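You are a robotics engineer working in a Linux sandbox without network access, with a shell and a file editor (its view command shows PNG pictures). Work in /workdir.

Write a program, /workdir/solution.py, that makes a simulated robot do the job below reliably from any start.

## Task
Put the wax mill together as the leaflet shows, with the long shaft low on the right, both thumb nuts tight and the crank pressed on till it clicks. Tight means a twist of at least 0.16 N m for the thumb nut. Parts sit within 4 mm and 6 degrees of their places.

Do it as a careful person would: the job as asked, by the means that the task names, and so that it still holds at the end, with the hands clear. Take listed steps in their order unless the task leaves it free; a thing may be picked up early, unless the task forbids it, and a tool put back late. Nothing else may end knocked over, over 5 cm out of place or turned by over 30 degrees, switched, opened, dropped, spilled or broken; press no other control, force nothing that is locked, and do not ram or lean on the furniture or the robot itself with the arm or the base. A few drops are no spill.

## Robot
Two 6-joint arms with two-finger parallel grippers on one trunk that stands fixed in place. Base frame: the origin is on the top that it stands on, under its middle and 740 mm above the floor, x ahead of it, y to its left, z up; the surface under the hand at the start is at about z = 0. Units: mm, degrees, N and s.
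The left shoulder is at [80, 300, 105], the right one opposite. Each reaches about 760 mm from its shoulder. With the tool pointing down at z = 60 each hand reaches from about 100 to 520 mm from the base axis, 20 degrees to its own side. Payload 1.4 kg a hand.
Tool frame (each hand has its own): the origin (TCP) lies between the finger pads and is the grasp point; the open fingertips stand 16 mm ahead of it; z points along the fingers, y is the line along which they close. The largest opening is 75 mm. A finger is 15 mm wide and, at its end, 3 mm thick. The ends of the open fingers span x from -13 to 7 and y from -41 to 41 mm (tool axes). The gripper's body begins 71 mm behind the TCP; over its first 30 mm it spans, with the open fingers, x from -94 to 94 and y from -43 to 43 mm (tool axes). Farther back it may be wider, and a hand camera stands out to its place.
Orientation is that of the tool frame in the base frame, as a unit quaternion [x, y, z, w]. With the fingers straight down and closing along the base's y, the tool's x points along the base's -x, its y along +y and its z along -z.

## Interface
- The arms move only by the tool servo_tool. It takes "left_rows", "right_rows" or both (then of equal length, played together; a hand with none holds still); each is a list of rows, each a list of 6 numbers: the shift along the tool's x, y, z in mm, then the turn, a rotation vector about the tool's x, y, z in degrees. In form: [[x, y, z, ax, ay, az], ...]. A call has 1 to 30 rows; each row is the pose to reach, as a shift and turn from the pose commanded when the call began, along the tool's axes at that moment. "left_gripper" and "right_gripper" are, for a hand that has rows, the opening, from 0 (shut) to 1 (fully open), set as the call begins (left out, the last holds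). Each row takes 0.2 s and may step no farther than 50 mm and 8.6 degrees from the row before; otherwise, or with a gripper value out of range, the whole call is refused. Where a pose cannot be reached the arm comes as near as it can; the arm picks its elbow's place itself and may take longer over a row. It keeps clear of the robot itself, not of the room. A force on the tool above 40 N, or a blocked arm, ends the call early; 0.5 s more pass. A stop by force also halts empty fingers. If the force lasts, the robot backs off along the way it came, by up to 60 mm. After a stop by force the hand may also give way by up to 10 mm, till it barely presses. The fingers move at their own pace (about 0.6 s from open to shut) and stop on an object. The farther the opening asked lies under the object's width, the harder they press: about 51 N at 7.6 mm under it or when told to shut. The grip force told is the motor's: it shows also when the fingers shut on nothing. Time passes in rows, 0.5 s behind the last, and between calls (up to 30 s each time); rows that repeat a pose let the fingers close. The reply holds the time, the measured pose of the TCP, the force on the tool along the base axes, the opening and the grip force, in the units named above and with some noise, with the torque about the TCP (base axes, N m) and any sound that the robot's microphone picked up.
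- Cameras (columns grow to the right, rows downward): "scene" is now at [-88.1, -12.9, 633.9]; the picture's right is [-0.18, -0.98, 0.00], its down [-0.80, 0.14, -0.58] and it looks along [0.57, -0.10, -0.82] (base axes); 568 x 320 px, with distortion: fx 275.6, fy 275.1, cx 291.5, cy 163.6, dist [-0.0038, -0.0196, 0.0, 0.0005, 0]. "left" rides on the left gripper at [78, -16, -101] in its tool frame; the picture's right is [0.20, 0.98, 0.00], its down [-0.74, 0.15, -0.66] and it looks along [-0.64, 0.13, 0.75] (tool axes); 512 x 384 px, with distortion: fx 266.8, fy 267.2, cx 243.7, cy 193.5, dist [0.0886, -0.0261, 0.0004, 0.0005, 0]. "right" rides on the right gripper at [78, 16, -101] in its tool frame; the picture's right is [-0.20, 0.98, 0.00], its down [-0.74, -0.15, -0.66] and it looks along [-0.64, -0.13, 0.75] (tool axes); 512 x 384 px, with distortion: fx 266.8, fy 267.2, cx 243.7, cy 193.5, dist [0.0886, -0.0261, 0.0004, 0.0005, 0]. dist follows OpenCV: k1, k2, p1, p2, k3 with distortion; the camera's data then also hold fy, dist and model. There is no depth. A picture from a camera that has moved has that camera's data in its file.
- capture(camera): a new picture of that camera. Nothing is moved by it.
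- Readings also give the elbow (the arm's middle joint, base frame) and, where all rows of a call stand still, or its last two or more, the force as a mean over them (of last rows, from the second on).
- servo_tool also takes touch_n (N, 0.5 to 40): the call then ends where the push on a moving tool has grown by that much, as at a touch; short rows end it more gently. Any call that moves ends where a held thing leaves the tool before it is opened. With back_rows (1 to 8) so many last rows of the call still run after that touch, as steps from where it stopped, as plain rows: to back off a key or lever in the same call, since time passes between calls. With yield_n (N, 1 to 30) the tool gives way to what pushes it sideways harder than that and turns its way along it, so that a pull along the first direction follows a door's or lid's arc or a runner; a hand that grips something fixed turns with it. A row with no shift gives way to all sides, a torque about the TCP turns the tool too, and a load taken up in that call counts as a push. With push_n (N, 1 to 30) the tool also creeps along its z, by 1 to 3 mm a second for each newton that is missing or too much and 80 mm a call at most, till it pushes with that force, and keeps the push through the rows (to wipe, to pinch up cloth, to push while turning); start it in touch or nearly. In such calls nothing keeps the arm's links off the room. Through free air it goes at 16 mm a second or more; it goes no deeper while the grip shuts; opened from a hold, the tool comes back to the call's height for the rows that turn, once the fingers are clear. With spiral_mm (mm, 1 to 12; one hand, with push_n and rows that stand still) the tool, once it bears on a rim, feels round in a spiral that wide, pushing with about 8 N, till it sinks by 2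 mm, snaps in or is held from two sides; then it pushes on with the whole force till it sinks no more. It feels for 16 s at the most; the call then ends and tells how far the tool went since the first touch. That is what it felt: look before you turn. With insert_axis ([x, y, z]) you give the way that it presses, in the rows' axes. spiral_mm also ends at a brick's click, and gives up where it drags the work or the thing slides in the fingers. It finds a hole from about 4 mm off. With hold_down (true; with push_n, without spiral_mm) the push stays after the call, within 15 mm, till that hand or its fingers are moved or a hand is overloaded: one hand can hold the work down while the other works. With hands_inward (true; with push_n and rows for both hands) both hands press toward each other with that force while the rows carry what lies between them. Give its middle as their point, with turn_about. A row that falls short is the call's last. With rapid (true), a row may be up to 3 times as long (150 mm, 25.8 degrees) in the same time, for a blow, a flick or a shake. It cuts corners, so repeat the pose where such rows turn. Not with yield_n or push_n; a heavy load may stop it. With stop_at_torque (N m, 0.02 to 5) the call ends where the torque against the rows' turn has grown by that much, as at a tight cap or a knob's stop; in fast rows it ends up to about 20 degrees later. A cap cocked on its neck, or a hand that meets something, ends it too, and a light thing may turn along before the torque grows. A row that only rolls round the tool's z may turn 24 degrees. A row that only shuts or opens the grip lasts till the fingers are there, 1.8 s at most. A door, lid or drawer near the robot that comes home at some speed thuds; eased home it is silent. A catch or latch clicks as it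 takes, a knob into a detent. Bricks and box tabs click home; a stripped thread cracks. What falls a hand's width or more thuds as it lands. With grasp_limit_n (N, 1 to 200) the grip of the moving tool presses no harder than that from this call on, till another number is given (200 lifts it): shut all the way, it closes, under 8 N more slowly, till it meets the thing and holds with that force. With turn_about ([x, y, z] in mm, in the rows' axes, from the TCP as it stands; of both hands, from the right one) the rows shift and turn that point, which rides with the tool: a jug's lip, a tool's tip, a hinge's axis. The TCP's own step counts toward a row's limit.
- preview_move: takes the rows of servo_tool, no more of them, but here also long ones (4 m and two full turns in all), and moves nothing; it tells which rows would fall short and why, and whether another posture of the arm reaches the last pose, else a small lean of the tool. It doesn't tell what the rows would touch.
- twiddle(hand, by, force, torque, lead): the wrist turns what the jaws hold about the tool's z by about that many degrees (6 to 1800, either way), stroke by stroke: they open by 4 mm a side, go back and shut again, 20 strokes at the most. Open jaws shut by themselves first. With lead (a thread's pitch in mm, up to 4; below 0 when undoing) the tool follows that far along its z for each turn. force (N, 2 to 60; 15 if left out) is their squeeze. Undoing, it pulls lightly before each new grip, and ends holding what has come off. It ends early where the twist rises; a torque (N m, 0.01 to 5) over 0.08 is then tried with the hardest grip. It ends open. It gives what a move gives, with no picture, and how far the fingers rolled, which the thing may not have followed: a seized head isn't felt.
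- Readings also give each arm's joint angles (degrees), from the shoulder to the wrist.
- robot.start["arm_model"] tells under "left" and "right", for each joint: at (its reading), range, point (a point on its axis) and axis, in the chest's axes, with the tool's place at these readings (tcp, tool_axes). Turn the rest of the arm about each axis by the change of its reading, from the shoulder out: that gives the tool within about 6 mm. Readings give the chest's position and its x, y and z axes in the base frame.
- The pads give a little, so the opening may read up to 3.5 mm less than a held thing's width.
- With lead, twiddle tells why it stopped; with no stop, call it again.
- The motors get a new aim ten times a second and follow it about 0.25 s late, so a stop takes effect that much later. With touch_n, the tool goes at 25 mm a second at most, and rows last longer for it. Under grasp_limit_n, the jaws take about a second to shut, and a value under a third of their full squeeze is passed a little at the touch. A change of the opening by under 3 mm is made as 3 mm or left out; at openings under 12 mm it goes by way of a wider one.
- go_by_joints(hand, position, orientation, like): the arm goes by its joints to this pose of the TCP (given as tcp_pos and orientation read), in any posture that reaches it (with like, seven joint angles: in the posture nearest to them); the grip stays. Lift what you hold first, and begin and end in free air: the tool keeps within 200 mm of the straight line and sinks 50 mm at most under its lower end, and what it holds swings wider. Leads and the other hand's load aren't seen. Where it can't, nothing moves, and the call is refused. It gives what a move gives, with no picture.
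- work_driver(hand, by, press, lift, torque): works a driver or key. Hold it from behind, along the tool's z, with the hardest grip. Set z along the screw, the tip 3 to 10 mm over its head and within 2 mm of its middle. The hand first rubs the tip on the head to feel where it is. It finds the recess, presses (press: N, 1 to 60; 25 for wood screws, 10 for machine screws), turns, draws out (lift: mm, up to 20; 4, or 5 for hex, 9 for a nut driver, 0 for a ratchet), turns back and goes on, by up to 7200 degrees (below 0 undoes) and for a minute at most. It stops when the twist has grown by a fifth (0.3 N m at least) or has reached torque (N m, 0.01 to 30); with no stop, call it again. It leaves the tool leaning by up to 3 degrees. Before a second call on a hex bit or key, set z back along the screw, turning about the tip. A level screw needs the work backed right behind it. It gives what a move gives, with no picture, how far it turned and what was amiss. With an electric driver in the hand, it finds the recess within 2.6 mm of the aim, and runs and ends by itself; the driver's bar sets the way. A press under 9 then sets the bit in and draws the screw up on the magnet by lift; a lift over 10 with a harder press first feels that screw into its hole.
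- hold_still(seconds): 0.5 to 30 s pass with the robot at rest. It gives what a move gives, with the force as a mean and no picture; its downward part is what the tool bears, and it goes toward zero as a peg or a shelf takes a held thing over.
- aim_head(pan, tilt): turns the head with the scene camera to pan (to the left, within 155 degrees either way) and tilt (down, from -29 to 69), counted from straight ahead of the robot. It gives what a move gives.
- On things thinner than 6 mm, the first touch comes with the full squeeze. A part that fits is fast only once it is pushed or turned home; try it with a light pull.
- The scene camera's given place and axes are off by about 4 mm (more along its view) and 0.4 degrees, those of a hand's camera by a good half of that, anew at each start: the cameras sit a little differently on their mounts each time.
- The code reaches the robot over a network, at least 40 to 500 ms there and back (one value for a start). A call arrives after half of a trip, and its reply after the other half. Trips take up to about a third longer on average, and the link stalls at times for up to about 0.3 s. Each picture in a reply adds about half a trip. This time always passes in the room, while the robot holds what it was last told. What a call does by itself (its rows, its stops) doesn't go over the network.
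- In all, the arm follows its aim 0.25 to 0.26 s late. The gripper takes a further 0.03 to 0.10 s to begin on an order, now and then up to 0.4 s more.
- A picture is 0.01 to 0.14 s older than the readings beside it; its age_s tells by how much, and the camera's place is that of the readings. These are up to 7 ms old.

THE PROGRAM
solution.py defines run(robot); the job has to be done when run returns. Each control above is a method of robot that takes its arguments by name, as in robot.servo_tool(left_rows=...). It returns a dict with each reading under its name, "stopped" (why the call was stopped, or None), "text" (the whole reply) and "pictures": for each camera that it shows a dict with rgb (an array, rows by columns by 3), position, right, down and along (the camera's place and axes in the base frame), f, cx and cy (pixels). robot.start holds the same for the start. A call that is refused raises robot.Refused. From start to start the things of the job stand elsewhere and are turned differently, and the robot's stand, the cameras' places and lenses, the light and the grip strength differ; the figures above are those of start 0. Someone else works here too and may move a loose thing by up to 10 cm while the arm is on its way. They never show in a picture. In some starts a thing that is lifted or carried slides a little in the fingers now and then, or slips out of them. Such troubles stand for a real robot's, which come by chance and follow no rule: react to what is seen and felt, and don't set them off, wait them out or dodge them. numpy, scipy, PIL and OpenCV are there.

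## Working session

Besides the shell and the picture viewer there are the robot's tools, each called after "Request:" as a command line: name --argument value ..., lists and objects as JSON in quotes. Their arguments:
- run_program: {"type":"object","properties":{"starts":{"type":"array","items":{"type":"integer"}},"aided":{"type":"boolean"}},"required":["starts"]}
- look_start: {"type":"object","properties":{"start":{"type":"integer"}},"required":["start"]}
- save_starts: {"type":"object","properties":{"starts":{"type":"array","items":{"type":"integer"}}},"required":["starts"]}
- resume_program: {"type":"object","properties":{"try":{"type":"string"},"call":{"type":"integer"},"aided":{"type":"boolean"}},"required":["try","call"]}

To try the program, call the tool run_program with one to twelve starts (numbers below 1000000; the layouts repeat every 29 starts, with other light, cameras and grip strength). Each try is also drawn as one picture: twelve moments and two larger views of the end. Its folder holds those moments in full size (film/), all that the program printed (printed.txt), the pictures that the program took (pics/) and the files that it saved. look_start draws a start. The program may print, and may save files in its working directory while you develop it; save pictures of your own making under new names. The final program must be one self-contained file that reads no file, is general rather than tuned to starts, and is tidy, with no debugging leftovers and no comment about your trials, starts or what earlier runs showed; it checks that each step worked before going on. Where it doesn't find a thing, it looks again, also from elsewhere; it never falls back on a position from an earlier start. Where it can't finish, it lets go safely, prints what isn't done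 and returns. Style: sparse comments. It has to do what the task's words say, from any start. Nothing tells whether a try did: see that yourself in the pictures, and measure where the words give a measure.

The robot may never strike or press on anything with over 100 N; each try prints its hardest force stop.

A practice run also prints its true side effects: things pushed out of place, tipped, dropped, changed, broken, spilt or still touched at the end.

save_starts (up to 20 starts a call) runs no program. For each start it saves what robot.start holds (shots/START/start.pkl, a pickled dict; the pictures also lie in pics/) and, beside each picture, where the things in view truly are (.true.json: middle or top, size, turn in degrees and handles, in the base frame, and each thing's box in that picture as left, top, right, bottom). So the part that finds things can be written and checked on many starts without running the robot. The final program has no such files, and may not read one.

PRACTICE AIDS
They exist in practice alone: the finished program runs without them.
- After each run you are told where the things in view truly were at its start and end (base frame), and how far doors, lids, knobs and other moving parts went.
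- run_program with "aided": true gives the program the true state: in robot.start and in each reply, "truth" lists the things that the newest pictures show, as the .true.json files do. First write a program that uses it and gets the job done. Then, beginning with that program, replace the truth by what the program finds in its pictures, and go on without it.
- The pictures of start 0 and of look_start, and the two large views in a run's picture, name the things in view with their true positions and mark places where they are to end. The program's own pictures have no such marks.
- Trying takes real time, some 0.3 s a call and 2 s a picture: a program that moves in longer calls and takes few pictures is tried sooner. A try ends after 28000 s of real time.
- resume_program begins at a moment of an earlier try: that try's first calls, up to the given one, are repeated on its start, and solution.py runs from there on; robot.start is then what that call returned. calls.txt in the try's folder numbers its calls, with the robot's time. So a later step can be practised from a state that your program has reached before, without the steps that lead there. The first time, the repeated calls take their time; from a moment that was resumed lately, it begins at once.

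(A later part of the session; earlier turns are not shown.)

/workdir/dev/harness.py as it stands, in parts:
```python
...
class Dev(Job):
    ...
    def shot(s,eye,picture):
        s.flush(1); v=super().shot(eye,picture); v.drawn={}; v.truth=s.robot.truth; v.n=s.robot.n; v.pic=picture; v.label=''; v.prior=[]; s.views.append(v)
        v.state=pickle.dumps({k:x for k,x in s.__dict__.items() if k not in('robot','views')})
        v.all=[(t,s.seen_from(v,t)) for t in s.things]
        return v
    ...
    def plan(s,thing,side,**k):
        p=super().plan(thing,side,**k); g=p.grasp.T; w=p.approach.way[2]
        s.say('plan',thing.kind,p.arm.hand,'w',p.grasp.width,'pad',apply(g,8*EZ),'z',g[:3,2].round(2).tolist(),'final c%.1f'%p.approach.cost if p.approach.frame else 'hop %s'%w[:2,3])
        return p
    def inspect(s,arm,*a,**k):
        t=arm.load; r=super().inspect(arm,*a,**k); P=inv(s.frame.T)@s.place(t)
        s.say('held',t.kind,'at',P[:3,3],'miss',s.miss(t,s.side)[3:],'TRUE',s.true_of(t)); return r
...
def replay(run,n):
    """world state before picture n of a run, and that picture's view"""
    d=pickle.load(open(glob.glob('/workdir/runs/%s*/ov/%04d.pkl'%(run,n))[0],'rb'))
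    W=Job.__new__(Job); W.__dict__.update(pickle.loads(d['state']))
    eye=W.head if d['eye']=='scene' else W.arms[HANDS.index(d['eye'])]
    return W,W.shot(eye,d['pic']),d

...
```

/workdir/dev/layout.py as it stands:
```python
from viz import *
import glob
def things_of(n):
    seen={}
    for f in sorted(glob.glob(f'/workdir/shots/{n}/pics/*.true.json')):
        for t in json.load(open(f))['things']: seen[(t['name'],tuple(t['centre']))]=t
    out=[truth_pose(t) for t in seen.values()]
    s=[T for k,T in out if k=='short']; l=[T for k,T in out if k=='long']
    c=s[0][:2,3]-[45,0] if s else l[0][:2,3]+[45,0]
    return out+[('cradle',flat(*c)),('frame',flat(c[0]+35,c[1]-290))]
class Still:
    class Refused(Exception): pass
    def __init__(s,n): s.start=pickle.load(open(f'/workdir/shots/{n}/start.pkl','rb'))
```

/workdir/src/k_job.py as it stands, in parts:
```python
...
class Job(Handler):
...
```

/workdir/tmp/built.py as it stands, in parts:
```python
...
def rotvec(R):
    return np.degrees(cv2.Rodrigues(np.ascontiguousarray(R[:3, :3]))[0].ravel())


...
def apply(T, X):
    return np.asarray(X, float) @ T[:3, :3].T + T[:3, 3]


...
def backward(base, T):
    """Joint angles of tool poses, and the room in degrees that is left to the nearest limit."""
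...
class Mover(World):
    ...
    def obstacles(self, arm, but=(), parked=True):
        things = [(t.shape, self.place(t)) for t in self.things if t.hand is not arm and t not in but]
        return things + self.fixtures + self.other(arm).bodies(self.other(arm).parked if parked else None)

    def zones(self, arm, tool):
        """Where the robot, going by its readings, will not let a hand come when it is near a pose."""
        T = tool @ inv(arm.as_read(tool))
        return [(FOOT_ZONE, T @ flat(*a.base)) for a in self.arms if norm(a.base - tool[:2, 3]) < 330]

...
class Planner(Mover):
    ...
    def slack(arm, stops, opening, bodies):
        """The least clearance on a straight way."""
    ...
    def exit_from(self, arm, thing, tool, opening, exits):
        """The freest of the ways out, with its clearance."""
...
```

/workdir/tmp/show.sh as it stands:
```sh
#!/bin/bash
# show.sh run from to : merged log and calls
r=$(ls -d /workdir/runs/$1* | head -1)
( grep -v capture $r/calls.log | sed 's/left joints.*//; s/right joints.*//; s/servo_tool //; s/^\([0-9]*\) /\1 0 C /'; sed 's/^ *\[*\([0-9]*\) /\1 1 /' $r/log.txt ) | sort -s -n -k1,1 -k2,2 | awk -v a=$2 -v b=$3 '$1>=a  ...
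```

```bash
cd /workdir && for r in runs/019_*; do echo "== $r $(grep -c TROUBLE $r/log.txt)"; grep -E "TROUBLE|GAVE|missing|end$" $r/log.txt | cut -c1-110 | awk '{k=$0; sub(/^\[[^]]*\] /,"",k); if(k!=p) print; p=k}' | head -14; done
```

```text
== runs/019_start0 16
[210 402s] TROUBLE the bridge slipped out of the fingers ['travel', 'run_free', 'play', 'call']
[217 417s] TROUBLE the bridge is not where it was ['fetch', 'pick', 'stays', 'confirm']
[390 810s] TROUBLE the nut has slid in the fingers ['bring', 'bring', 'align']
[610 1352s] TROUBLE no free way for the right arm ['go', 'travel', 'route', 'route']
[717 1561s] TROUBLE the crank did not click ['press_on']
[876 1842s] TROUBLE the crank does not sit in its place ['check_seat']
[933 2008s] TROUBLE the crank was not found ['choose']
[997 2200s] end
== runs/019_start1 20
[84 150s] TROUBLE the trough could not be lined up ['set_in', 'insert', 'align']
[97 184s] TROUBLE no free way for the right arm ['go', 'travel', 'route', 'route']
[97 184s] GAVE UP ('trough', 1)
[97 184s] CHECKPOINT end
[97 184s] TROUBLE no free way for the right arm ['go', 'travel', 'route', 'route']
[97 184s] end
== runs/019_start12 21
[313 589s] TROUBLE the nut is not where it was ['fetch', 'pick', 'stays', 'confirm']
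[584 1233s] TROUBLE the nut has slid in the fingers ['bring', 'bring', 'align']
[584 1233s] TROUBLE no grasp was found for the nut ['plan', 'plan']
[584 1233s] GAVE UP ('nut', -1)
[584 1233s] CHECKPOINT end
[584 1233s] TROUBLE no grasp was found for the nut ['plan', 'plan']
[584 1233s] end
== runs/019_start17 10
[65 184s] missing ['crank']
[101 258s] TROUBLE the trough does not sit in its place ['check_seat']
[101 258s] TROUBLE no grasp was found for the trough ['fetch', 'pick', 'plan', 'plan']
[198 585s] GAVE UP ('trough', 1)
[198 585s] CHECKPOINT end
[199 620s] end
== runs/019_start19 10
[55 138s] missing ['nut']
[556 1048s] TROUBLE the nut is not where it was ['fetch', 'pick', 'stays', 'confirm']
[586 1144s] TROUBLE the nut was not found ['choose']
[652 1384s] TROUBLE the nut is not where it was ['fetch', 'pick', 'stays', 'confirm']
[704 1631s] TROUBLE the nut was not found ['choose']
[749 1826s] TROUBLE the nut is not where it was ['fetch', 'pick', 'stays', 'confirm']
[777 1918s] TROUBLE the nut was not found ['choose']
[787 1960s] TROUBLE the nut is not where it was ['fetch', 'pick', 'stays', 'confirm']
[787 1960s] GAVE UP ('nut', -1)
[787 1960s] CHECKPOINT end
[789 1970s] end
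== runs/019_start2 3
[422 842s] TROUBLE the nut has slid in the fingers ['bring', 'bring', 'align']
[649 1292s] TROUBLE the crank did not click ['press_on']
[805 1563s] CHECKPOINT end
[806 1569s] end
== runs/019_start3 10
[27 79s] TROUBLE the trough slipped out of the fingers ['travel', 'run_free', 'play', 'call']
[78 368s] TROUBLE the trough did not stay put ['fetch', 'pick']
[82 403s] TROUBLE the trough is not where it was ['fetch', 'pick', 'stays', 'confirm']
[132 516s] TROUBLE the long has slid in the fingers ['bring', 'bring', 'align']
[499 1205s] TROUBLE the nut has slid in the fingers ['bring', 'bring', 'align']
[720 1663s] TROUBLE the crank did not click ['press_on']
[1061 2201s] end
== runs/019_start4 4
[588 1125s] TROUBLE the crank did not click ['press_on']
[901 1661s] CHECKPOINT end
[902 1667s] end
== runs/019_start5 9
[36 104s] TROUBLE the trough is no longer held as it was ['bring', 'align', 'inspect', 'inspect']
[522 1265s] TROUBLE the board slipped out of the fingers ['travel', 'run_free', 'play', 'call']
[628 1485s] TROUBLE the crank did not click ['press_on']
[717 1674s] TROUBLE the crank slipped out of the fingers ['travel', 'run_free', 'play', 'call']
[775 1884s] TROUBLE the crank was not found ['choose']
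[872 2206s] end
== runs/019_start7 8
[44 110s] TROUBLE the trough is no longer held as it was ['bring', 'align', 'inspect', 'inspect']
[270 588s] TROUBLE the bridge slipped out of the fingers ['travel', 'run_free', 'play', 'call']
[584 1315s] TROUBLE the board does not sit in its place ['check_seat']
[683 1518s] TROUBLE the crank did not click ['press_on']
[1043 2201s] end
== runs/019_start8 13
[45 108s] missing ['nut']
[111 260s] TROUBLE the long has slid in the fingers ['bring', 'bring', 'align']
[211 440s] TROUBLE the short does not sit in its place ['check_seat']
[223 460s] TROUBLE the short has slid in the fingers ['bring', 'bring', 'align']
[535 1093s] TROUBLE the nut was not found ['choose']
[655 1394s] TROUBLE the nut is not where it was ['fetch', 'pick', 'stays', 'confirm']
[678 1457s] TROUBLE the nut was not found ['choose']
[809 1867s] GAVE UP ('nut', -1)
[809 1867s] CHECKPOINT end
[810 1874s] end
== runs/019_start9 12
[78 142s] TROUBLE the trough could not be lined up ['set_in', 'insert', 'align']
[452 816s] TROUBLE the nut has slid in the fingers ['bring', 'bring', 'align']
[662 1208s] TROUBLE the crank did not click ['press_on']
[817 1462s] TROUBLE the crank slipped out of the fingers ['travel', 'run_free', 'play', 'call']
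[923 1642s] TROUBLE the crank does not sit in its place ['check_seat']
[952 1711s] TROUBLE the crank was not found ['choose']
[1098 2076s] GAVE UP ('crank', 1)
[1098 2076s] CHECKPOINT end
[1099 2081s] end
```

```bash
cd /workdir && bash tmp/show.sh 019_start0 372 392 ' frame \| bridge sh'; echo; bash tmp/show.sh 019_start2 405 423 ' frame \| bridge sh'; echo;  bash tmp/show.sh 019_start3 115 133 ' frame \| bridge sh'
```

```text
373  track bridge True r:77/77/77 l:73/68/74 moved [-0.4 0.2 0.4 -0.1 -0.5 -0.2]
373  772s] check bridge True [-0.4 1.5 0.4 -0.1 -0.5 -0.2] TRUE [ 0. 1. 186.] yaw 90.0 tilt 0 err [0.1 0.5 0.2]
373  772s] miss bridge [-0.4 1.5 0.4 -0.1 -0.5 -0.2]
373  772s] CHECKPOINT 6
373  772s] STEP ('nut', 1)
373  772s] plan nut right w 30 pad [ 0. 0. 14.5] z [0.71, 0.0, -0.71] final c0.0
374  C 778.9 left_rows=14 | [274.0, 353.8, 315.6] F[0.7, -0.8, -1.0] M[0.02, -0.05, 0.1] o75.0 g0
375  C 783.6 right_rows=19 right_gripper=0.72 | [302.7, -443.0, 46.4] F[2.5, -1.1, 1.3] M[0.01, 0.06, 0.02] o53.7 g0
376  r nut sh0.56 len228 d[ 4.2 2.9 -0.1 0. 0.1 -0.7] sd[0.9 0.6 0.4 0.3 0.3 5.9]
377  C 786.0 right_rows=4 | [338.8, -456.9, 11.6] F[-1.6, 0.7, 0.9] M[0.06, 0.03, -0.03] o53.7 g0
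378  r nut sh0.52 len277 d[ 2.1 1. 0.1 -0.1 0.2 -0.6] sd[0.7 0.5 0.2 0.3 0.3 5.4]
379  C 787.9 right_rows=1 | [341.1, -458.5, 11.3] F[-1.5, 0.0, -0.6] M[-0.01, -0.01, 0.05] o53.7 g0
380  C 789.6 right_rows=1 grasp_limit_n=200 right_gripper=0.0 | [342.3, -458.6, 11.3] F[-1.6, 1.0, 0.6] M[0.01, -0.06, 0.0] o28.7 g51
381  C 790.8 right_rows=2 | [341.0, -458.8, 40.2] F[-0.2, 0.8, -3.5] M[-0.02, -0.1, -0.02] o28.7 g51
382  track nut True r:62/61/62 moved [ 0.7 0. -0.6 -0. 0. 0. ]
382  791s] held nut at [ -7.7 -419.2 28.1] miss [-0.2 0.4 0. ] TRUE [ -6. -417. 37.] yaw -66.0 tilt 0 err [ 5. -2.2 -0.5]
382  791s] plan nut right w 30 pad [ 0.2 -0.1 15.3] z [0.71, -0.0, -0.71] final c0.0
382  791s] route nut low len 849 high 327 max 212 minx 197 t 0.3
383  C 799.0 right_rows=30 | [195.0, -19.5, 196.4] F[-1.7, -1.5, -3.2] M[0.02, -0.04, -0.02] o28.7 g51
384  C 802.0 right_rows=11 | [373.8, 7.8, 222.1] F[-3.6, -2.4, -3.7] M[-0.01, -0.02, -0.04] o28.7 g51
385  C 806.1 left_rows=12 left_gripper=1.0 | [220.2, 149.0, 195.1] F[1.3, -0.5, 2.2] M[0.06, -0.02, 0.04] o75.0 g0
385  806s] watch True left [-216.8 286.2 222. ] [0.7, -0.69, -0.18]
387  track nut True r:41/41/40 l:58/57/54 moved [ 0.6 -0.1 -0.1 -0.1 -0.3 0. ]
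387  806s] held nut at [ 21.8 70.5 207.2] miss [-0.9 -1. 0. ] TRUE [ 20. 73. 215.] yaw 66.0 tilt 2 err [ 1.4 -2.1 0.6]
388  C 810.4 right_rows=2 | [377.3, 8.5, 205.4] F[7.2, 3.5, 3.0] M[-0.02, 0.01, -0.03] o28.7 g50
390  track nut True r:26/46/39 l:69/62/19 moved [-0.6 -0.3 -1.2 -0.8 -5.9 0. ]
390  810s] held nut at [ 25.7 70.5 188.1] miss [ 6.1 -0.1 0. ] TRUE [ 24. 71. 197.] yaw 54.0 tilt 6 err [ 1.4 -1. -0.6]
390  810s] TROUBLE the nut has slid in the fingers ['bring', 'bring', 'align']
391  C 815.0 right_rows=2 | [373.2, 8.5, 225.0] F[-6.9, -3.7, -5.3] M[0.09, -0.06, -0.02] o28.2 g47
391  815s] plan nut right w 30 pad [ 2. -0. 16.4] z [0.63, 0.01, -0.78] hop [200. -35.]
392  C 819.0 left_rows=12 | [275.1, 352.1, 314.3] F[0.0, -1.9, -2.6] M[-0.02, -0.04, 0.03] o75.0 g0
392  819s] route nut low len 426 high 277 max 217 minx 188 t 0.2

405  C 804.6 left_rows=13 stop_at_torque=0.33 | [367.9, 118.1, 202.9] F[0.5, 2.3, -0.2] M[-0.06, -0.05, -0.26] o28.2 g40 stopped in row 3 (left hand): the torque grew by the amount asked; th
405  805s] stroke h180.0 firm 0.33 angle 8 M -0.27 g40 True
406  C 805.6 left_rows=1 | [367.9, 118.1, 202.9] F[0.0, 1.5, 0.7] M[-0.03, -0.03, -0.12] o28.2 g40
407  C 806.7 left_rows=1 left_gripper=0.51 | [368.3, 117.4, 203.0] F[-0.6, 1.9, -1.3] M[-0.02, 0.0, -0.02] o38.1 g0
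408  C 808.2 left_rows=4 | [330.6, 112.0, 233.6] F[0.9, -0.5, -0.9] M[-0.04, -0.02, -0.04] o38.1 g0
408  808s] miss nut [ 0.6 0.3 0.4 -0. 0.1 0. ]
408  808s] CHECKPOINT 7
408  808s] STEP ('nut', -1)
408  808s] plan nut right w 30 pad [ 0. 0. 14.5] z [0.64, 0.0, -0.77] final c0.0
409  C 811.5 left_rows=9 | [281.7, 359.0, 323.4] F[0.0, -0.4, -0.4] M[0.01, 0.05, 0.0] o38.1 g0
410  C 818.3 right_rows=30 right_gripper=0.72 | [228.2, -403.3, 58.6] F[-2.5, 0.8, -2.1] M[-0.01, 0.01, 0.02] o53.9 g0
411  r nut sh0.57 len226 d[-0.3 -0.3 1.4 -0.1 0. -0.9] sd[0.2 1. 0.5 0.3 0.4 6. ]
412  C 820.8 right_rows=4 | [231.7, -437.5, 24.7] F[2.0, 1.1, 1.2] M[-0.01, -0.02, -0.04] o53.9 g0
413  r nut sh0.48 len291 d[-0.9 0.6 0.5 -0.1 0. -1. ] sd[0.2 0.8 0.2 0.3 0.3 5. ]
414  C 822.7 right_rows=1 | [233.5, -436.3, 22.7] F[-0.6, -0.2, 1.0] M[0.04, 0.06, 0.03] o53.9 g0
415  C 824.0 right_rows=1 grasp_limit_n=200 right_gripper=0.0 | [233.5, -436.4, 22.9] F[-0.6, 0.2, 1.3] M[0.0, -0.04, -0.03] o28.5 g54
416  C 825.2 right_rows=2 | [232.2, -435.2, 52.1] F[-0.3, 0.1, -3.4] M[-0.07, -0.02, -0.06] o28.5 g53
417  track nut True r:53/53/53 moved [ 0.1 -0. 0.3 -0. -0. 0. ]
417  825s] held nut at [-116.5 -490.6 29.8] miss [-0. 0.1 0. ] TRUE [-115. -490. 38.] yaw 106.0 tilt 0 err [-3.5 -0.1 -0.2]
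417  825s] plan nut right w 30 pad [-0.5 0. 13.9] z [0.65, -0.0, -0.76] final c0.0
417  825s] route nut low len 894 high 247 max 212 minx 226 t 0.2
418  C 833.0 right_rows=30 | [375.9, -130.2, 68.7] F[-4.4, 0.1, -1.4] M[0.04, -0.04, -0.02] o28.5 g55
419  C 836.5 right_rows=14 | [326.7, -26.2, 234.4] F[-2.4, -2.3, -2.8] M[-0.01, 0.0, 0.0] o28.5 g54
420  C 841.8 left_rows=18 left_gripper=1.0 | [296.5, 169.9, 247.7] F[0.9, -0.3, 3.0] M[0.0, 0.03, 0.05] o75.0 g0
420  842s] watch True left [-83.3 231.2 304.2] [0.24, -0.88, -0.42]
422  track nut True r:47/47/47 l:49/49/49 moved [ 0.1 0.1 -0. 0.3 -0.4 -0. ]
422  842s] held nut at [-20.7 -73.3 210.1] miss [ 0.3 -0.1 0. ] TRUE [-21. -74. 218.] yaw -82.0 tilt 0 err [0.4 0.4 0.5]
422  842s] TROUBLE the nut has slid in the fingers ['bring', 'bring', 'align']
422  842s] plan nut right w 30 pad [-0.5 0. 13.9] z [0.64, -0.0, -0.77] hop [445. -70.]
423  C 849.1 left_rows=17 | [279.7, 360.4, 322.3] F[0.6, -1.6, -1.9] M[0.01, 0.0, 0.02] o75.0 g0
423  849s] route nut low len 524 high 239 max 223 minx 290 t 0.2

115  track long True l:69/70 moved [-0.1 -0.1 -0.1 -0.1 0. 0. ]
116  C 487.6 left_rows=1 | [270.1, 239.2, 33.5] F[0.9, 0.3, 1.3] M[0.0, 0.02, -0.01] o68.3 g0
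117  C 489.3 left_rows=1 grasp_limit_n=200 left_gripper=0.0 | [270.3, 239.5, 33.6] F[0.0, 0.6, 0.1] M[0.01, -0.03, 0.0] o43.4 g50
118  C 490.4 left_rows=2 | [266.8, 241.0, 61.4] F[-0.3, -1.4, -7.5] M[-0.01, -0.04, 0.05] o43.5 g50
119  track long True l:65/65/65 moved [ 0.1 0.1 0.6 -0. -0.1 0. ]
119  490s] held long at [-83.5 291.5 57.7] miss [ 0.2 0. -0.2] TRUE [-84. 277. 57.] yaw 157.0 tilt 90 err [-3.4 -0.9 0.6]
119  490s] plan long left w 44 pad [-0.1 -0.5 -4.6] z [-0.0, -0.34, -0.94] final c0.0
119  490s] route long low len 598 high 270 max 188 minx 182 t 0.3
120  C 499.1 left_rows=30 | [340.6, -47.8, 200.4] F[-2.8, 6.4, -9.4] M[0.05, 0.03, 0.04] o43.5 g50
121  C 504.3 right_rows=15 right_gripper=1.0 | [260.0, -222.3, 169.8] F[0.4, -0.9, 2.0] M[-0.04, 0.07, -0.05] o75.0 g0
121  504s] watch True right [-143.8 -272.5 231.2] [0.45, 0.79, -0.42]
123  track long True l:36/42/39 r:31/28/30 moved [ 0. -0.1 -0.1 -0.4 -0.1 0.1]
123  504s] held long at [ -7.5 2.8 192.4] miss [ 1.6 0. -1.3] TRUE [-10. -12. 192.] yaw -12.0 tilt 86 err [ 2.5 0.6 -0. ]
124  C 508.2 left_rows=2 | [348.1, -52.9, 213.3] F[0.2, 2.8, -7.1] M[0.0, 0.02, 0.03] o43.5 g50
126  track long True l:37/41/39 r:25/26/21 moved [-0.2 0.8 -2. 1.4 -0.1 0.4]
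126  508s] held long at [ 2.4 -1.5 203.1] miss [ 0.5 -0. 1.1] TRUE [ -1. -17. 205.] yaw -11.0 tilt 85 err [ 4. 1.4 -2. ]
127  C 511.9 left_rows=1 | [346.6, -50.1, 215.8] F[1.1, -5.2, -1.8] M[0.04, 0.0, 0.07] o43.5 g50
129  track long True l:43/43/39 r:34/25/24 moved [0.1 0. 0.1 0. 0.3 0.1]
129  512s] held long at [ 0.6 1.5 205.8] miss [ 0.3 -0. 0.4] TRUE [ -3. -14. 207.] yaw -12.0 tilt 84 err [ 4. 1.3 -1.2]
130  C 516.2 left_rows=3 | [348.8, -52.0, 189.9] F[-0.2, -3.8, -1.9] M[0.2, 0.04, 0.07] o43.5 g50
132  track long True l:43/48/68 r:24/30/72 moved [-0.2 -0.7 1.7 -9.4 0.3 -0.7]
132  516s] held long at [ 1.3 -1.8 180.8] miss [-5.4 0. -8. ] TRUE [ -1. -16. 182.] yaw -12.0 tilt 85 err [0.7 0.3 0.2]
132  516s] TROUBLE the long has slid in the fingers ['bring', 'bring', 'align']
133  C 519.7 left_rows=2 | [344.8, -48.6, 212.9] F[-2.0, 6.1, -9.4] M[0.03, -0.07, 0.02] o43.5 g50
133  520s] plan long left w 44 pad [ 0.2 0.2 -4.4] z [0.01, -0.2, -0.98] hop [165. 119.2]
```

```bash
cd /workdir && cat > tmp/t.py <<'EOF'
from harness import *
import sys
for run,n in [('019_start0',389),('019_start2',421),('019_start3',131),('019_start3',498),('019_start8',110),('019_start8',222),('019_start9',451),('019_start12',583)]:
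    W,v,d=replay(run,n)
    arm=[a for a in W.arms if a.load][0]; t=arm.load; ap=t.plan.approach
    v2=replay(run,n+1)[2]
    W2=Job.__new__(Job); W2.__dict__.update(pickle.loads(v2['state']))
    views=[v,W.shot(W.arms[HANDS.index(v2['eye'])],v2['pic'])]
    W.look=lambda eye,views=views:[x for x in views if x.eye is eye][0]
    def rep(tag):
        held=dataclasses.replace(t.grasp,T=inv(t.T)); tools=ap.way@held.T
        q,room=backward(arm.base,tools)
        bodies=W.obstacles(arm,[t])+W.zones(arm,tools[-1])
        print(run,n,t.kind,tag,'room',room.round(1),'slack %.1f'%W.slack(arm,tools,held.width,bodies),'exit %.1f'%W.exit_from(arm,t,tools[-1],held.release-2,ap.exits)[0],'slid %.1f'%norm(apply(t.T@t.grasp.T,8*EZ)-8*EZ),'rot',rotvec(t.T@t.grasp.T))
    rep('before')
    try: W.inspect(arm)
    except Trouble as e: print(e)
    rep('after ')
EOF
./py tmp/t.py
```

```text
019_start0 389 nut before room [ 4.2 10.6 12.2 45.9 25.8] slack 3.3 exit 3.3 slid 0.9 rot [ 0.1 -0.4 -0.2]
019_start0 389 nut after  room [-20.   -0.4   1.9  34.8  17.7] slack -9.0 exit 3.3 slid 2.8 rot [ 0.7 -6.3 -0.8]
019_start2 421 nut before room [20.1 24.4 25.6 40.7 13.5] slack 3.3 exit 3.3 slid 0.8 rot [-0.   0.5 -0. ]
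019_start2 421 nut after  room [20.  24.3 25.5 40.1 12.8] slack 3.3 exit -9.0 slid 0.8 rot [-0.2  0.1  0.2]
019_start3 131 long before room [45.8 45.8 45.8] slack 2.7 exit 2.7 slid 1.8 rot [-0.1  0.8 -0.6]
019_start3 131 long after  room [37.6 37.6 37.6] slack -1.9 exit -1.9 slid 0.5 rot [ 0.4 -8.6  0. ]
019_start3 498 nut before room [12.  16.2 17.3 31.6 12.7] slack 3.3 exit 3.3 slid 0.4 rot [-0.2 -0.2  0.2]
019_start3 498 nut after  room [ 8.  12.3 13.5 25.2  9.6] slack 3.3 exit -9.0 slid 2.0 rot [-0.2 -5.4  0.2]
019_start8 110 long before room [52.8 52.7 40.3] slack 2.1 exit 2.1 slid 0.5 rot [-0.1 -0.2 -0.4]
019_start8 110 long after  room [41.6 41.6 41.6] slack -2.5 exit -2.5 slid 1.5 rot [  0.5 -11.    0.1]
019_start8 222 short before room [23.7 30.4 40.3] slack 3.3 exit 3.3 slid 0.8 rot [ 0.  -0.3  0. ]
019_start8 222 short after  room [22.1 28.9 38.8] slack -1.4 exit -0.1 slid 9.1 rot [ 0.3 -3.9  2. ]
019_start9 451 nut before room [12.3 16.5 17.6 31.7 12.3] slack 3.3 exit 3.3 slid 0.5 rot [ 0.1  0.1 -0.1]
019_start9 451 nut after  room [12.  16.2 17.4 31.4 12.1] slack 3.3 exit -9.0 slid 0.5 rot [ 0.1 -0.2 -0.1]
019_start12 583 nut before room [12.9 17.2 18.4 33.9 14.4] slack 3.3 exit 3.3 slid 3.6 rot [ 2.4 -4.4 -2.1]
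019_start12 583 nut after  room [15.5 19.8 21.  37.8 18.8] slack 3.3 exit 3.3 slid 14.5 rot [ 3.2 -2.3 -3.2]
```

```bash
cd /workdir && for r in runs/019_* runs/018_start6; do grep -hE "plan crank|wound" $r/log.txt | head -4 | sed "s|^|${r:9} |" | cut -c1-150; done; cat tmp/dry.py | head -70; cat tmp/dryall.sh
```

```text
start0 [643 1420s] plan crank right w 26 pad [ 57.7 -42.4   0.9] z [0.0, 0.42, -0.91] final c4.7
start0 [652 1444s] plan crank right w 26 pad [ 57.9 -42.8   0.3] z [0.0, 0.43, -0.91] final c4.7
start0 [718 1563s] plan crank right w 26 pad [ 57.9 -43.2   1.2] z [-0.01, 0.28, -0.96] hop [ 412.4 -251.2]
start0 [725 1583s] plan crank right w 26 pad [ 57.7 -50.4   0.9] z [0.0, 0.42, -0.91] final c3.3
start2 [569 1163s] plan crank right w 26 pad [ 57.7 -42.4   0.9] z [0.0, 0.42, -0.91] final c4.7
start2 [578 1184s] plan crank right w 26 pad [ 57.8 -44.1  -0.6] z [-0.01, 0.42, -0.91] final c4.7
start2 [650 1294s] plan crank right w 26 pad [ 57.8 -44.5   0.1] z [0.02, 0.31, -0.95] hop [ 358.  -131.3]
start2 [657 1311s] plan crank right w 26 pad [ 57.7 -50.4   0.9] z [0.0, 0.42, -0.91] final c3.3
start3 [641 1521s] plan crank right w 6 pad [ 28.7 -21.    2.7] z [0.42, 0.0, -0.91] hop [ 358.  -271.3]
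start3 [650 1544s] plan crank right w 6 pad [ 27.8 -20.4   3. ] z [0.43, -0.0, -0.9] hop [ 358.  -271.3]
start3 [656 1559s] plan crank right w 26 pad [ 57.7 -42.4   0.9] z [0.0, 0.42, -0.91] final c4.7
start3 [664 1576s] plan crank right w 26 pad [ 57.8 -42.8   0.5] z [0.01, 0.41, -0.91] final c4.7
start4 [532 1043s] plan crank right w 26 pad [ 57.7 -50.3   0.9] z [0.0, 0.34, -0.94] final c5.0
start4 [541 1060s] plan crank right w 26 pad [ 58.  -50.    0.9] z [0.0, 0.33, -0.94] final c5.0
start4 [589 1126s] plan crank right w 26 pad [ 58.1 -50.    1. ] z [0.0, 0.31, -0.95] hop [ 412.4 -251.2]
start4 [596 1144s] plan crank right w 26 pad [ 57.7 -42.4   0.9] z [0.0, 0.42, -0.91] final c4.7
start5 [560 1338s] plan crank right w 26 pad [ 57.7 -42.4   0.9] z [0.0, 0.42, -0.91] final c4.7
start5 [569 1366s] plan crank right w 26 pad [ 57.9 -41.8  -0.7] z [0.0, 0.41, -0.91] final c4.7
start5 [629 1487s] plan crank right w 26 pad [ 57.9 -42.2   0. ] z [0.02, 0.32, -0.95] hop [ 358.  -131.3]
start5 [636 1506s] plan crank right w 26 pad [ 57.7 -42.4   0.9] z [0.0, 0.42, -0.91] final c4.7
start7 [624 1390s] plan crank right w 26 pad [ 57.7 -42.4   0.9] z [0.0, 0.42, -0.91] final c5.0
start7 [633 1421s] plan crank right w 26 pad [ 57.7 -41.9  -0.7] z [-0.0, 0.42, -0.91] final c5.0
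start7 [684 1519s] plan crank right w 26 pad [ 57.8 -42.1  -0.5] z [0.02, 0.37, -0.93] hop [ 358.  -131.3]
start7 [691 1538s] plan crank right w 26 pad [ 57.7 -42.4   0.9] z [0.0, 0.42, -0.91] final c5.0
start9 [591 1112s] plan crank right w 26 pad [ 57.7 -42.4   0.9] z [0.0, 0.42, -0.91] final c4.7
start9 [600 1130s] plan crank right w 26 pad [ 58.1 -41.2   1.5] z [0.0, 0.42, -0.91] final c4.7
start9 [663 1210s] plan crank right w 26 pad [ 58.1 -41.4   2.4] z [0.01, 0.32, -0.95] hop [ 412.4 -251.2]
start9 [670 1227s] plan crank right w 26 pad [ 57.7 -50.4   0.9] z [0.0, 0.42, -0.91] final c3.3
start6 [512 862s] plan crank right w 26 pad [ 57.7 -42.3   0.9] z [0.0, 0.34, -0.94] final c4.7
start6 [521 879s] plan crank right w 26 pad [ 57.7 -42.3   1. ] z [-0.01, 0.33, -0.94] final c4.7
start6 [553 911s] plan crank right w 26 pad [ 57.7 -42.7   1.6] z [0.02, 0.32, -0.95] hop [ 377.4 -286.1]
start6 [559 922s] plan crank right w 26 pad [ 57.7 -50.3   0.9] z [0.0, 0.34, -0.94] final c4.7
from layout import *
import os; os.chdir(os.environ.get('DRY','/workdir/tmp/dry'))
from harness import *
import harness
class Fake:
    class Refused(Exception): pass
    def __init__(s,n):
        s.start=pickle.load(open(f'/workdir/shots/{n}/start.pkl','rb')); s.st=dict(s.start,stopped=None,text=''); s.w=0; s.strokes=0; s.truth=None
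        s.T={h:pose(s.st[h+'_tcp_pos'],Rotation.from_quat(s.st[h+'_orientation']).as_matrix()) for h in HANDS}
    def servo_tool(s,**k):
        s.st=dict(s.st,stopped=None,text=''); s.st['time_s']+=.8
        for h in HANDS:
            if h+'_rows' in k:
                R=[np.eye(4)]+[twist(np.array(r)) for r in k[h+'_rows']]
                for a,b in zip(R,R[1:]):
                    d=untwist(inv(a)@b); assert norm(d[:3])<=50 and norm(d[3:])<=8.6
                s.T[h]=s.T[h]@R[-1]; s.st['time_s']+=.2*len(k[h+'_rows'])
                s.st[h+'_tcp_pos']=s.T[h][:3,3]; s.st[h+'_orientation']=Rotation.from_matrix(s.T[h][:3,:3]).as_quat()
            if h+'_gripper' in k: s.st[h+'_opening']=k[h+'_gripper']*75 or s.w
        if 'stop_at_torque' in k:
            s.strokes+=1
            if s.strokes%5>2:
                s.st['stopped']='torque'; s.st['text']='stopped torque'; h=[h for h in HANDS if h+'_rows' in k][0]
                s.T[h]=s.T[h]@inv(R[-1])@R[2]; s.st[h+'_tcp_pos']=s.T[h][:3,3]; s.st[h+'_orientation']=Rotation.from_matrix(s.T[h][:3,:3]).as_quat()
        return s.st
    def __getattr__(s,n): return lambda **k:s.st
def dry(base):
  class Dry(base):
    verbose=False
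    def shot(s,e,p): return None
    def match(s,*a): return dict(share=0)
    def checkpoint(s,*a,**k): pass
    def flush(s,*a): pass
    def scan(s,v): pass
    def observe(s,*a): return True
    def track(s,v,t,*a):
        if t.placed and not t.hand and t.kind not in('nut','crank'): t.T=s.frame.T@seat(t.kind,s.side)
        return True
    def confirm(s,*a): pass
    def caught(s,t): return True
    def close_on(s,arm,thing,turn,grasp): s.robot.robot.w=grasp.width; return super().close_on(arm,thing,turn,grasp)
    def nudge(s,t,ap,adv):
        r=super().nudge(t,ap,min(adv,s.shortfall(t,ap)))
        if t.kind=='crank' and s.shortfall(t,ap)<1: s.clicks+=1
        return r
    def start_nut(s,t,ap): super().start_nut(t,ap); t.T=shifted(t.T,-3*EZ)
    def search(s,kind):
        if not s.things:
            for k,T in things_of(n): s.lay(Thing(k,T),T,1,1)
            for a in s.arms: s.park(a)
        if kind in s.missing(): T=flat(420+45*len(s.of_kind(kind)),-520 if kind=='nut' else 450); s.lay(Thing(kind,T),T,1,1); print('made up',kind)
  return Dry
if __name__=='__main__':
  for n in eval(sys.argv[1]):
    if os.path.exists('log.txt'): os.remove('log.txt')
    t0=time.time(); print('start',n); main(Fake(n),cls=dry(Dev)); print('%.0f s'%(time.time()-t0))
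for n in $@; do mkdir -p tmp/dry$n; DRY=/workdir/tmp/dry$n ./py tmp/dry.py "[$n]" | grep -v "stroke\|made up\|watcher\|-> 0\| end" | tr "\n" " "; grep "plan.*hop" tmp/dry$n/log.txt | cut -d" " -f4 | uniq | tr "\n" " "; echo; done
```

```bash
cd /workdir && bash tmp/show.sh 019_start1 20 98 ' frame \| bridge sh\| add ' | cut -c1-170
```

```text
21  C 55.2 aim_head pan=-55 tilt=62
22  track nut True s:67 moved [ 0.4 -0.4 -0. 0. 0. 0. ]
22  55s] CHECKPOINT 0
22  55s] STEP ('trough', 1)
22  55s] plan trough left w 3 pad [-27.5 -4. 37. ] z [0.0, 0.42, -0.91] final c2.3
23  C 67.5 left_rows=15 left_gripper=0.36 | [497.5, 56.3, 94.5] F[5.2, -2.9, 2.0] M[0.02, 0.03, -0.01] o27.1 g0
24  l trough sh0.81 len1170 d[-0.5 0.8 -6.4 0.6 -0.5 -1.3] sd[0.2 0.4 0.4 0.2 0.2 0.1]
25  C 70.5 left_rows=4 | [517.7, 59.8, 45.6] F[0.1, -1.2, 0.4] M[0.01, 0.01, 0.03] o27.1 g0
26  l trough sh0.77 len1448 d[ 1.8 -1.6 -0.6 -0.1 -0.2 0.2] sd[0.1 0.2 0.2 0.1 0.2 0.1]
27  C 73.3 left_rows=1 | [520.7, 60.3, 43.6] F[-4.3, 2.0, -0.6] M[-0.02, -0.02, 0.02] o27.1 g0
28  C 74.3 left_rows=1 grasp_limit_n=200 left_gripper=0.0 | [520.7, 60.4, 43.2] F[1.2, -0.7, 1.0] M[0.05, -0.1, 0.02] o2.5 g58
29  C 75.3 left_rows=2 | [519.1, 61.5, 70.5] F[1.1, -0.4, -0.7] M[0.01, -0.02, -0.01] o2.5 g59
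30  track trough True l:77/77/77 moved [-0.3 0.5 0.1 0. 0.2 -0.1]
30  75s] held trough at [184.2 39.1 27. ] miss [ 0.1 0.5 -78. ] TRUE [185. 35. 50.] yaw -168.0 tilt 0 err [-0.4 2.3 0.1]
30  75s] plan trough left w 3 pad [-27.2 -4.6 36.4] z [0.0, 0.42, -0.91] final c0.8
30  75s] route trough SWAY len 779 high 646 max 295 minx 152 t 1.1
31  C 84.3 left_rows=30 | [178.8, 22.3, 147.9] F[1.6, -1.8, -0.1] M[0.07, 0.01, -0.06] o2.5 g58
32  C 86.0 left_rows=6 | [237.6, 7.3, 71.5] F[-3.1, 3.2, -2.4] M[-0.04, -0.04, 0.02] o2.5 g58
33  C 91.0 right_rows=15 right_gripper=1.0 | [219.1, -129.4, 97.4] F[1.5, -1.1, -0.1] M[-0.02, -0.02, 0.01] o75.0 g0
33  91s] watch True right [-180.2 -236.6 156.7] [0.45, 0.78, -0.43]
35  track trough True l:73/73/72 r:56/56/56 moved [ 0. -0.4 0.1 -0.2 0. -0.2]
35  91s] held trough at [-134.3 2.4 24.4] miss [ 0.8 -4.4 -0.8] TRUE [-136. 2. 48.] yaw 89.0 tilt 4 err [-0. 1.6 -0.7]
36  C 94.7 left_rows=1 | [236.1, 5.7, 72.4] F[0.7, -0.9, -3.1] M[0.03, -0.02, -0.02] o2.5 g58
38  track trough True l:73/73/73 r:57/57/57 moved [-0. -0.1 0. -0.1 0. -0. ]
38  95s] held trough at [-135.6 0.7 25. ] miss [ 0.5 -3.9 -0.1] TRUE [-137. 1. 48.] yaw 90.0 tilt 4 err [-0.2 1. -0.1]
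39  C 99.9 left_rows=12 | [373.6, 5.5, 75.0] F[-1.9, 1.2, -1.4] M[0.04, -0.05, 0.0] o2.5 g58
41  track trough True l:63/71/69 r:12/12/10 moved [-0. 0.3 0.1 0.4 0.1 -0. ]
41  100s] held trough at [ 1. -1.7 28.6] miss [-0.9 -3.9 0.5] TRUE [-1. -1. 52.] yaw 90.0 tilt 4 err [ 0.4 -0.3 -0.4]
42  C 103.2 left_rows=1 | [373.0, 6.7, 73.1] F[0.2, 1.3, -0.8] M[0.0, -0.01, 0.03] o2.5 g58
44  track trough True l:68/73/73 r:16/21/14 moved [-0.4 0.8 -0.7 1.1 0.7 -0.3]
44  103s] held trough at [ 1.5 0.4 26.1] miss [-1.2 -4.9 -0.1] TRUE [ 0. 1. 50.] yaw 90.0 tilt 4 err [-0.5 -0.1 -1. ]
45  C 106.4 left_rows=1 | [370.9, 6.0, 72.3] F[-4.7, 3.3, -2.1] M[-0.05, -0.04, -0.05] o2.5 g58
47  track trough True l:71/66/73 r:17/18/5 moved [-0.1 0.1 0. -0.2 0.2 -0.1]
47  106s] held trough at [-0.5 1.2 25.5] miss [ 0.7 -4.1 -0.3] TRUE [-3. 1. 50.] yaw 90.0 tilt 3 err [ 0.8 -0. -1.6]
48  C 109.7 left_rows=1 | [371.9, 6.7, 73.1] F[0.3, -1.3, 2.0] M[0.28, -0.14, 0.06] o2.5 g58
50  track trough True l:76/69/75 r:9/2/5 moved [-0. 0.3 -0.2 0.2 0. -0. ]
50  110s] held trough at [-1. -0.3 26.2] miss [-0.2 -3.8 -0.4] TRUE [-4. 0. 50.] yaw 90.0 tilt 3 err [ 1.5 -0.1 -0.9]
50  110s] CHECKPOINT at_trough1
51  C 113.7 left_rows=4 | [369.7, 8.7, 69.1] F[-0.3, -0.1, 5.9] M[0.41, -0.2, 0.09] o2.5 g58
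53  track trough True l:77/80/82 r:26/25/43 moved [ 1.7 -4. 1.1 -0.5 -1.4 -0.7]
53  114s] held trough at [-5.2 6.1 23.7] miss [ 0.8 -2.4 -0.4] TRUE [-5. 3. 47.] yaw 91.0 tilt 3 err [-1.1 2.9 -0.3]
54  C 116.8 left_rows=3 | [368.2, 6.9, 64.7] F[-0.5, 1.1, 7.1] M[0.09, -0.07, 0.17] o2.5 g58
56  track trough True l:81/87/89 r:14/17/15 moved [-0.5 0. 0.5 -0.3 0.6 1.2]
56  117s] held trough at [-5.5 4. 19.8] miss [ 0.5 -3.1 1.6] TRUE [-6. 1. 43.] yaw 92.0 tilt 2 err [-0.7 2.9 -0.2]
57  C 120.5 left_rows=3 | [367.3, 5.4, 63.7] F[-4.7, 2.3, 10.6] M[0.04, -0.23, 0.34] o2.5 g58
59  track trough True l:80/86/81 r:11/8/12 moved [ 0.2 -0.2 0.3 -0. -0.2 0. ]
59  120s] held trough at [-6.2 3.2 19.9] miss [ 0.3 -2.9 1.7] TRUE [-7. 0. 43.] yaw 92.0 tilt 2 err [-0.4 3.2 -0.1]
60  C 124.2 left_rows=3 | [366.1, 4.1, 62.6] F[-6.7, 6.1, 12.3] M[-0.3, -0.41, 0.51] o2.5 g58
62  track trough True l:61/68/70 r:32/12/11 moved [ 0.1 1.4 0.2 -0.7 0.4 0.9]
62  124s] held trough at [-7.7 0.6 19.3] miss [ 0.7 -3. 2.3] TRUE [-8. -1. 42.] yaw 91.0 tilt 2 err [-0.9 1.4 0.2]
63  C 128.2 left_rows=3 | [365.7, 4.6, 61.8] F[-11.2, 6.9, 14.2] M[-0.33, -0.94, 0.86] o2.5 g58
65  track trough True l:69/69/70 r:32/34/37 moved [-0.3 -0.3 -0.3 0.5 -0.5 -0.4]
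65  128s] held trough at [-10.2 0.4 18.5] miss [ 0. -1.9 0.8] TRUE [-11. -2. 42.] yaw 90.0 tilt 1 err [ 0. 2.5 -0.5]
66  C 132.3 left_rows=4 | [367.0, 3.6, 70.6] F[-4.9, 0.5, -3.4] M[-0.08, -0.34, 0.23] o2.5 g58
68  track trough True l:58/65/64 r:14/15/5 moved [-0. -0.1 0.1 -0. -0.1 0. ]
68  132s] held trough at [-8.9 -1.1 27. ] miss [ 0.1 -1.5 1. ] TRUE [-10. -3. 48.] yaw 90.0 tilt 1 err [0.5 2. 2. ]
69  C 135.4 left_rows=1 | [369.3, 3.9, 70.8] F[-9.2, -0.7, -2.0] M[0.16, -0.65, 0.56] o2.5 g58
71  track trough True l:68/70/72 r:21/24/22 moved [ 0. 0.2 0.1 -0.1 -0.1 0.3]
71  135s] held trough at [-6.7 -1.5 25.6] miss [-0.1 -2.5 0.8] TRUE [-8. -4. 48.] yaw 90.0 tilt 3 err [0.2 2.7 0.5]
72  C 138.2 left_rows=1 | [372.0, 5.9, 72.4] F[-9.7, 1.3, -0.2] M[0.23, -0.67, 0.53] o2.5 g58
74  track trough True l:86/87/89 r:21/18/19 moved [ 0. -0. 0. -0.1 -0. 0. ]
74  138s] held trough at [-4. 1. 26.9] miss [ 0. -3.1 0.2] TRUE [-4. -1. 50.] yaw 89.0 tilt 4 err [-1.2 2.1 -0.1]
75  C 141.1 left_rows=1 | [374.2, 7.0, 72.6] F[-7.9, -0.2, 5.1] M[0.51, -0.71, 0.65] o2.5 g58
77  track trough True l:79/80/81 r:19/21/19 moved [-0. -0.3 0. 0. 0. -0.2]
77  141s] held trough at [-1.1 2.8 26.9] miss [ 0.5 -4. -0.1] TRUE [-2. 0. 49.] yaw 89.0 tilt 4 err [-0.7 2.7 0.9]
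78  C 144.3 left_rows=1 | [373.7, 7.8, 71.1] F[-13.8, 4.1, 2.7] M[0.27, -0.94, 0.55] o2.5 g58
80  track trough True l:82/81/82 r:20/17/29 moved [-0. -0.1 0.1 -0.1 0.1 -0. ]
80  144s] held trough at [-1.5 4.7 26.1] miss [ 1.2 -3.8 0.3] TRUE [-2. 2. 48.] yaw 90.0 tilt 4 err [-1. 2.3 1. ]
81  C 146.9 left_rows=1 | [374.1, 7.0, 72.0] F[-8.4, -1.3, 9.4] M[0.78, -0.78, 0.7] o2.5 g58
83  track trough True l:85/85/84 r:14/17/17 moved [-0. -0.1 0.1 -0. 0. -0. ]
83  147s] held trough at [-0.8 3.7 27.2] miss [ 0.5 -4. 0.1] TRUE [-2. 1. 49.] yaw 89.0 tilt 4 err [-0.4 2.6 1.1]
84  C 149.6 left_rows=1 | [373.5, 7.0, 71.2] F[-6.7, 0.7, 11.0] M[0.69, -0.81, 0.67] o2.5 g58
84  150s] TROUBLE the trough could not be lined up ['set_in', 'insert', 'align']
85  C 151.6 left_rows=10 | [379.2, -0.4, 78.6] F[2.6, -0.4, 1.0] M[-0.08, -0.05, -0.02] o2.5 g58 stopped in row 7 (left hand): the force on the tool passed its limit at 4
86  C 152.4 left_rows=1 | [378.2, -0.2, 78.2] F[3.6, -0.8, -0.9] M[0.06, 0.2, -0.17] o2.5 g58
87  C 153.4 left_rows=1 left_gripper=0.36 | [378.0, -0.6, 78.4] F[2.1, 1.6, -1.5] M[-0.1, 0.12, -0.23] o27.4 g0
88  C 154.8 left_rows=4 | [359.7, 20.6, 118.9] F[-0.2, -1.3, -1.5] M[0.03, -0.05, 0.02] o27.4 g0
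88  155s] plan trough right w 58 pad [ 0. -16. 35.] z [0.0, 0.26, -0.97] hop [165. 70.]
89  C 170.7 left_rows=19 | [279.2, 357.6, 320.6] F[1.1, -0.8, -1.7] M[0.03, -0.01, -0.02] o27.4 g0
90  C 177.3 right_rows=27 right_gripper=1.0 | [325.4, -16.5, 127.6] F[-1.0, -0.5, 0.8] M[0.01, 0.01, 0.03] o75.0 g0
91  track trough True r:30/33/39 moved [-3.2 0.3 -0.4 0.3 -2.9 0.3]
92  C 180.3 right_rows=4 | [349.6, -4.3, 84.3] F[0.1, 0.1, 1.0] M[-0.01, 0.06, -0.02] o75.0 g0
93  track trough None r: moved [ 0. -0. 0. 0. 0. 0.]
94  C 182.0 right_rows=1 | [350.3, -4.5, 80.5] F[-2.2, -4.1, 0.7] M[0.32, -0.03, 0.15] o75.0 g0
95  C 183.5 right_rows=1 grasp_limit_n=200 right_gripper=0.0 | [350.9, -5.3, 80.6] F[-1.1, 0.0, 2.1] M[-0.03, 0.05, 0.0] o58.6 g58
96  C 184.5 right_rows=2 | [349.6, -5.2, 108.1] F[-0.8, -0.5, -1.8] M[0.0, -0.02, 0.02] o58.6 g58
97  track trough None r: moved [-0. 0. 0. 0. 0. 0.]
97  184s] held trough at [21.7 -1.4 55.4] miss [ -1.1 -19.2 -7.3] TRUE [13. 1. 66.] yaw 83.0 tilt 8 err [ 1.2 -1.6 11.1]
97  184s] plan trough right w 58 pad [ -0. -18. 34.1] z [0.0, 0.25, -0.97] hop [165. 70.]
97  184s] TROUBLE no free way for the right arm ['go', 'travel', 'route', 'route']
97  184s] plan trough right w 58 pad [ -0. -18. 34.1] z [0.0, 0.25, -0.97] hop [165. 70.]
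97  184s] TROUBLE no free way for the right arm ['go', 'travel', 'route', 'route']
97  184s] plan trough right w 58 pad [ -0. -18. 34.1] z [0.0, 0.25, -0.97] hop [165. 70.]
97  184s] TROUBLE no free way for the right arm ['go', 'travel', 'route', 'route']
97  184s] plan trough right w 58 pad [ -0. -18. 34.1] z [0.0, 0.25, -0.97] hop [200. 35.]
97  184s] TROUBLE no free way for the right arm ['go', 'travel', 'route', 'route']
97  184s] plan trough right w 58 pad [ -0. -18. 34.1] z [0.0, 0.25, -0.97] hop [200. 105.]
97  184s] TROUBLE no free way for the right arm ['go', 'travel', 'route', 'route']
97  184s] plan trough right w 58 pad [ -0. -18. 34.1] z [0.0, 0.25, -0.97] hop [165. 140.]
97  184s] TROUBLE no free way for the right arm ['go', 'travel', 'route', 'route']
97  184s] plan trough right w 58 pad [ -0. -18. 34.1] z [0.0, 0.25, -0.97] hop [130. 105.]
97  184s] TROUBLE no free way for the right arm ['go', 'travel', 'route', 'route']
97  184s] plan trough right w 58 pad [ -0. -18. 34.1] z [0.0, 0.25, -0.97] hop [200. 35.]
97  184s] TROUBLE no free way for the right arm ['go', 'travel', 'route', 'route']
97  184s] plan trough right w 58 pad [ -0. -18. 34.1] z [0.0, 0.25, -0.97] hop [130. 35.]
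97  184s] TROUBLE no free way for the right arm ['go', 'travel', 'route', 'route']
97  184s] GAVE UP ('trough', 1)
97  184s] CHECKPOINT end
97  184s] plan trough right w 58 pad [ -0. -18. 34.1] z [0.0, 0.25, -0.97] hop [165. 35.]
97  184s] TROUBLE no free way for the right arm ['go', 'travel', 'route', 'route']
97  184s] plan trough right w 58 pad [ -0. -18. 34.1] z [0.0, 0.25, -0.97] hop [200. 35.]
97  184s] TROUBLE no free way for the right arm ['go', 'travel', 'route', 'route']
97  184s] plan trough right w 58 pad [ -0. -18. 34.1] z [0.0, 0.25, -0.97] hop [165. 105.]
97  184s] TROUBLE no free way for the right arm ['go', 'travel', 'route', 'route']
97  184s] plan trough right w 58 pad [ -0. -18. 34.1] z [0.0, 0.25, -0.97] hop [130. 35.]
97  184s] TROUBLE no free way for the right arm ['go', 'travel', 'route', 'route']
97  184s] plan trough right w 58 pad [ -0. -18. 34.1] z [0.0, 0.25, -0.97] hop [ 270. -385.]
97  184s] TROUBLE no free way for the right arm ['go', 'travel', 'route', 'route']
97  184s] plan trough right w 58 pad [ -0. -18. 34.1] z [0.0, 0.25, -0.97] hop [165. 140.]
97  184s] TROUBLE no free way for the right arm ['go', 'travel', 'route', 'route']
97  184s] plan trough right w 58 pad [ -0. -18. 34.1] z [0.0, 0.25, -0.97] hop [165. 70.]
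97  184s] TROUBLE no free way for the right arm ['go', 'travel', 'route', 'route']
97  184s] plan trough right w 58 pad [ -0. -18. 34.1] z [0.0, 0.25, -0.97] hop [200. 35.]
97  184s] TROUBLE no free way for the right arm ['go', 'travel', 'route', 'route']
97  184s] plan trough right w 58 pad [ -0. -18. 34.1] z [0.0, 0.25, -0.97] hop [165. 105.]
97  184s] TROUBLE no free way for the right arm ['go', 'travel', 'route', 'route']
97  184s] plan trough right w 58 pad [ -0. -18. 34.1] z [0.0, 0.25, -0.97] hop [165. 35.]
97  184s] TROUBLE no free way for the right arm ['go', 'travel', 'route', 'route']
97  184s] end
```

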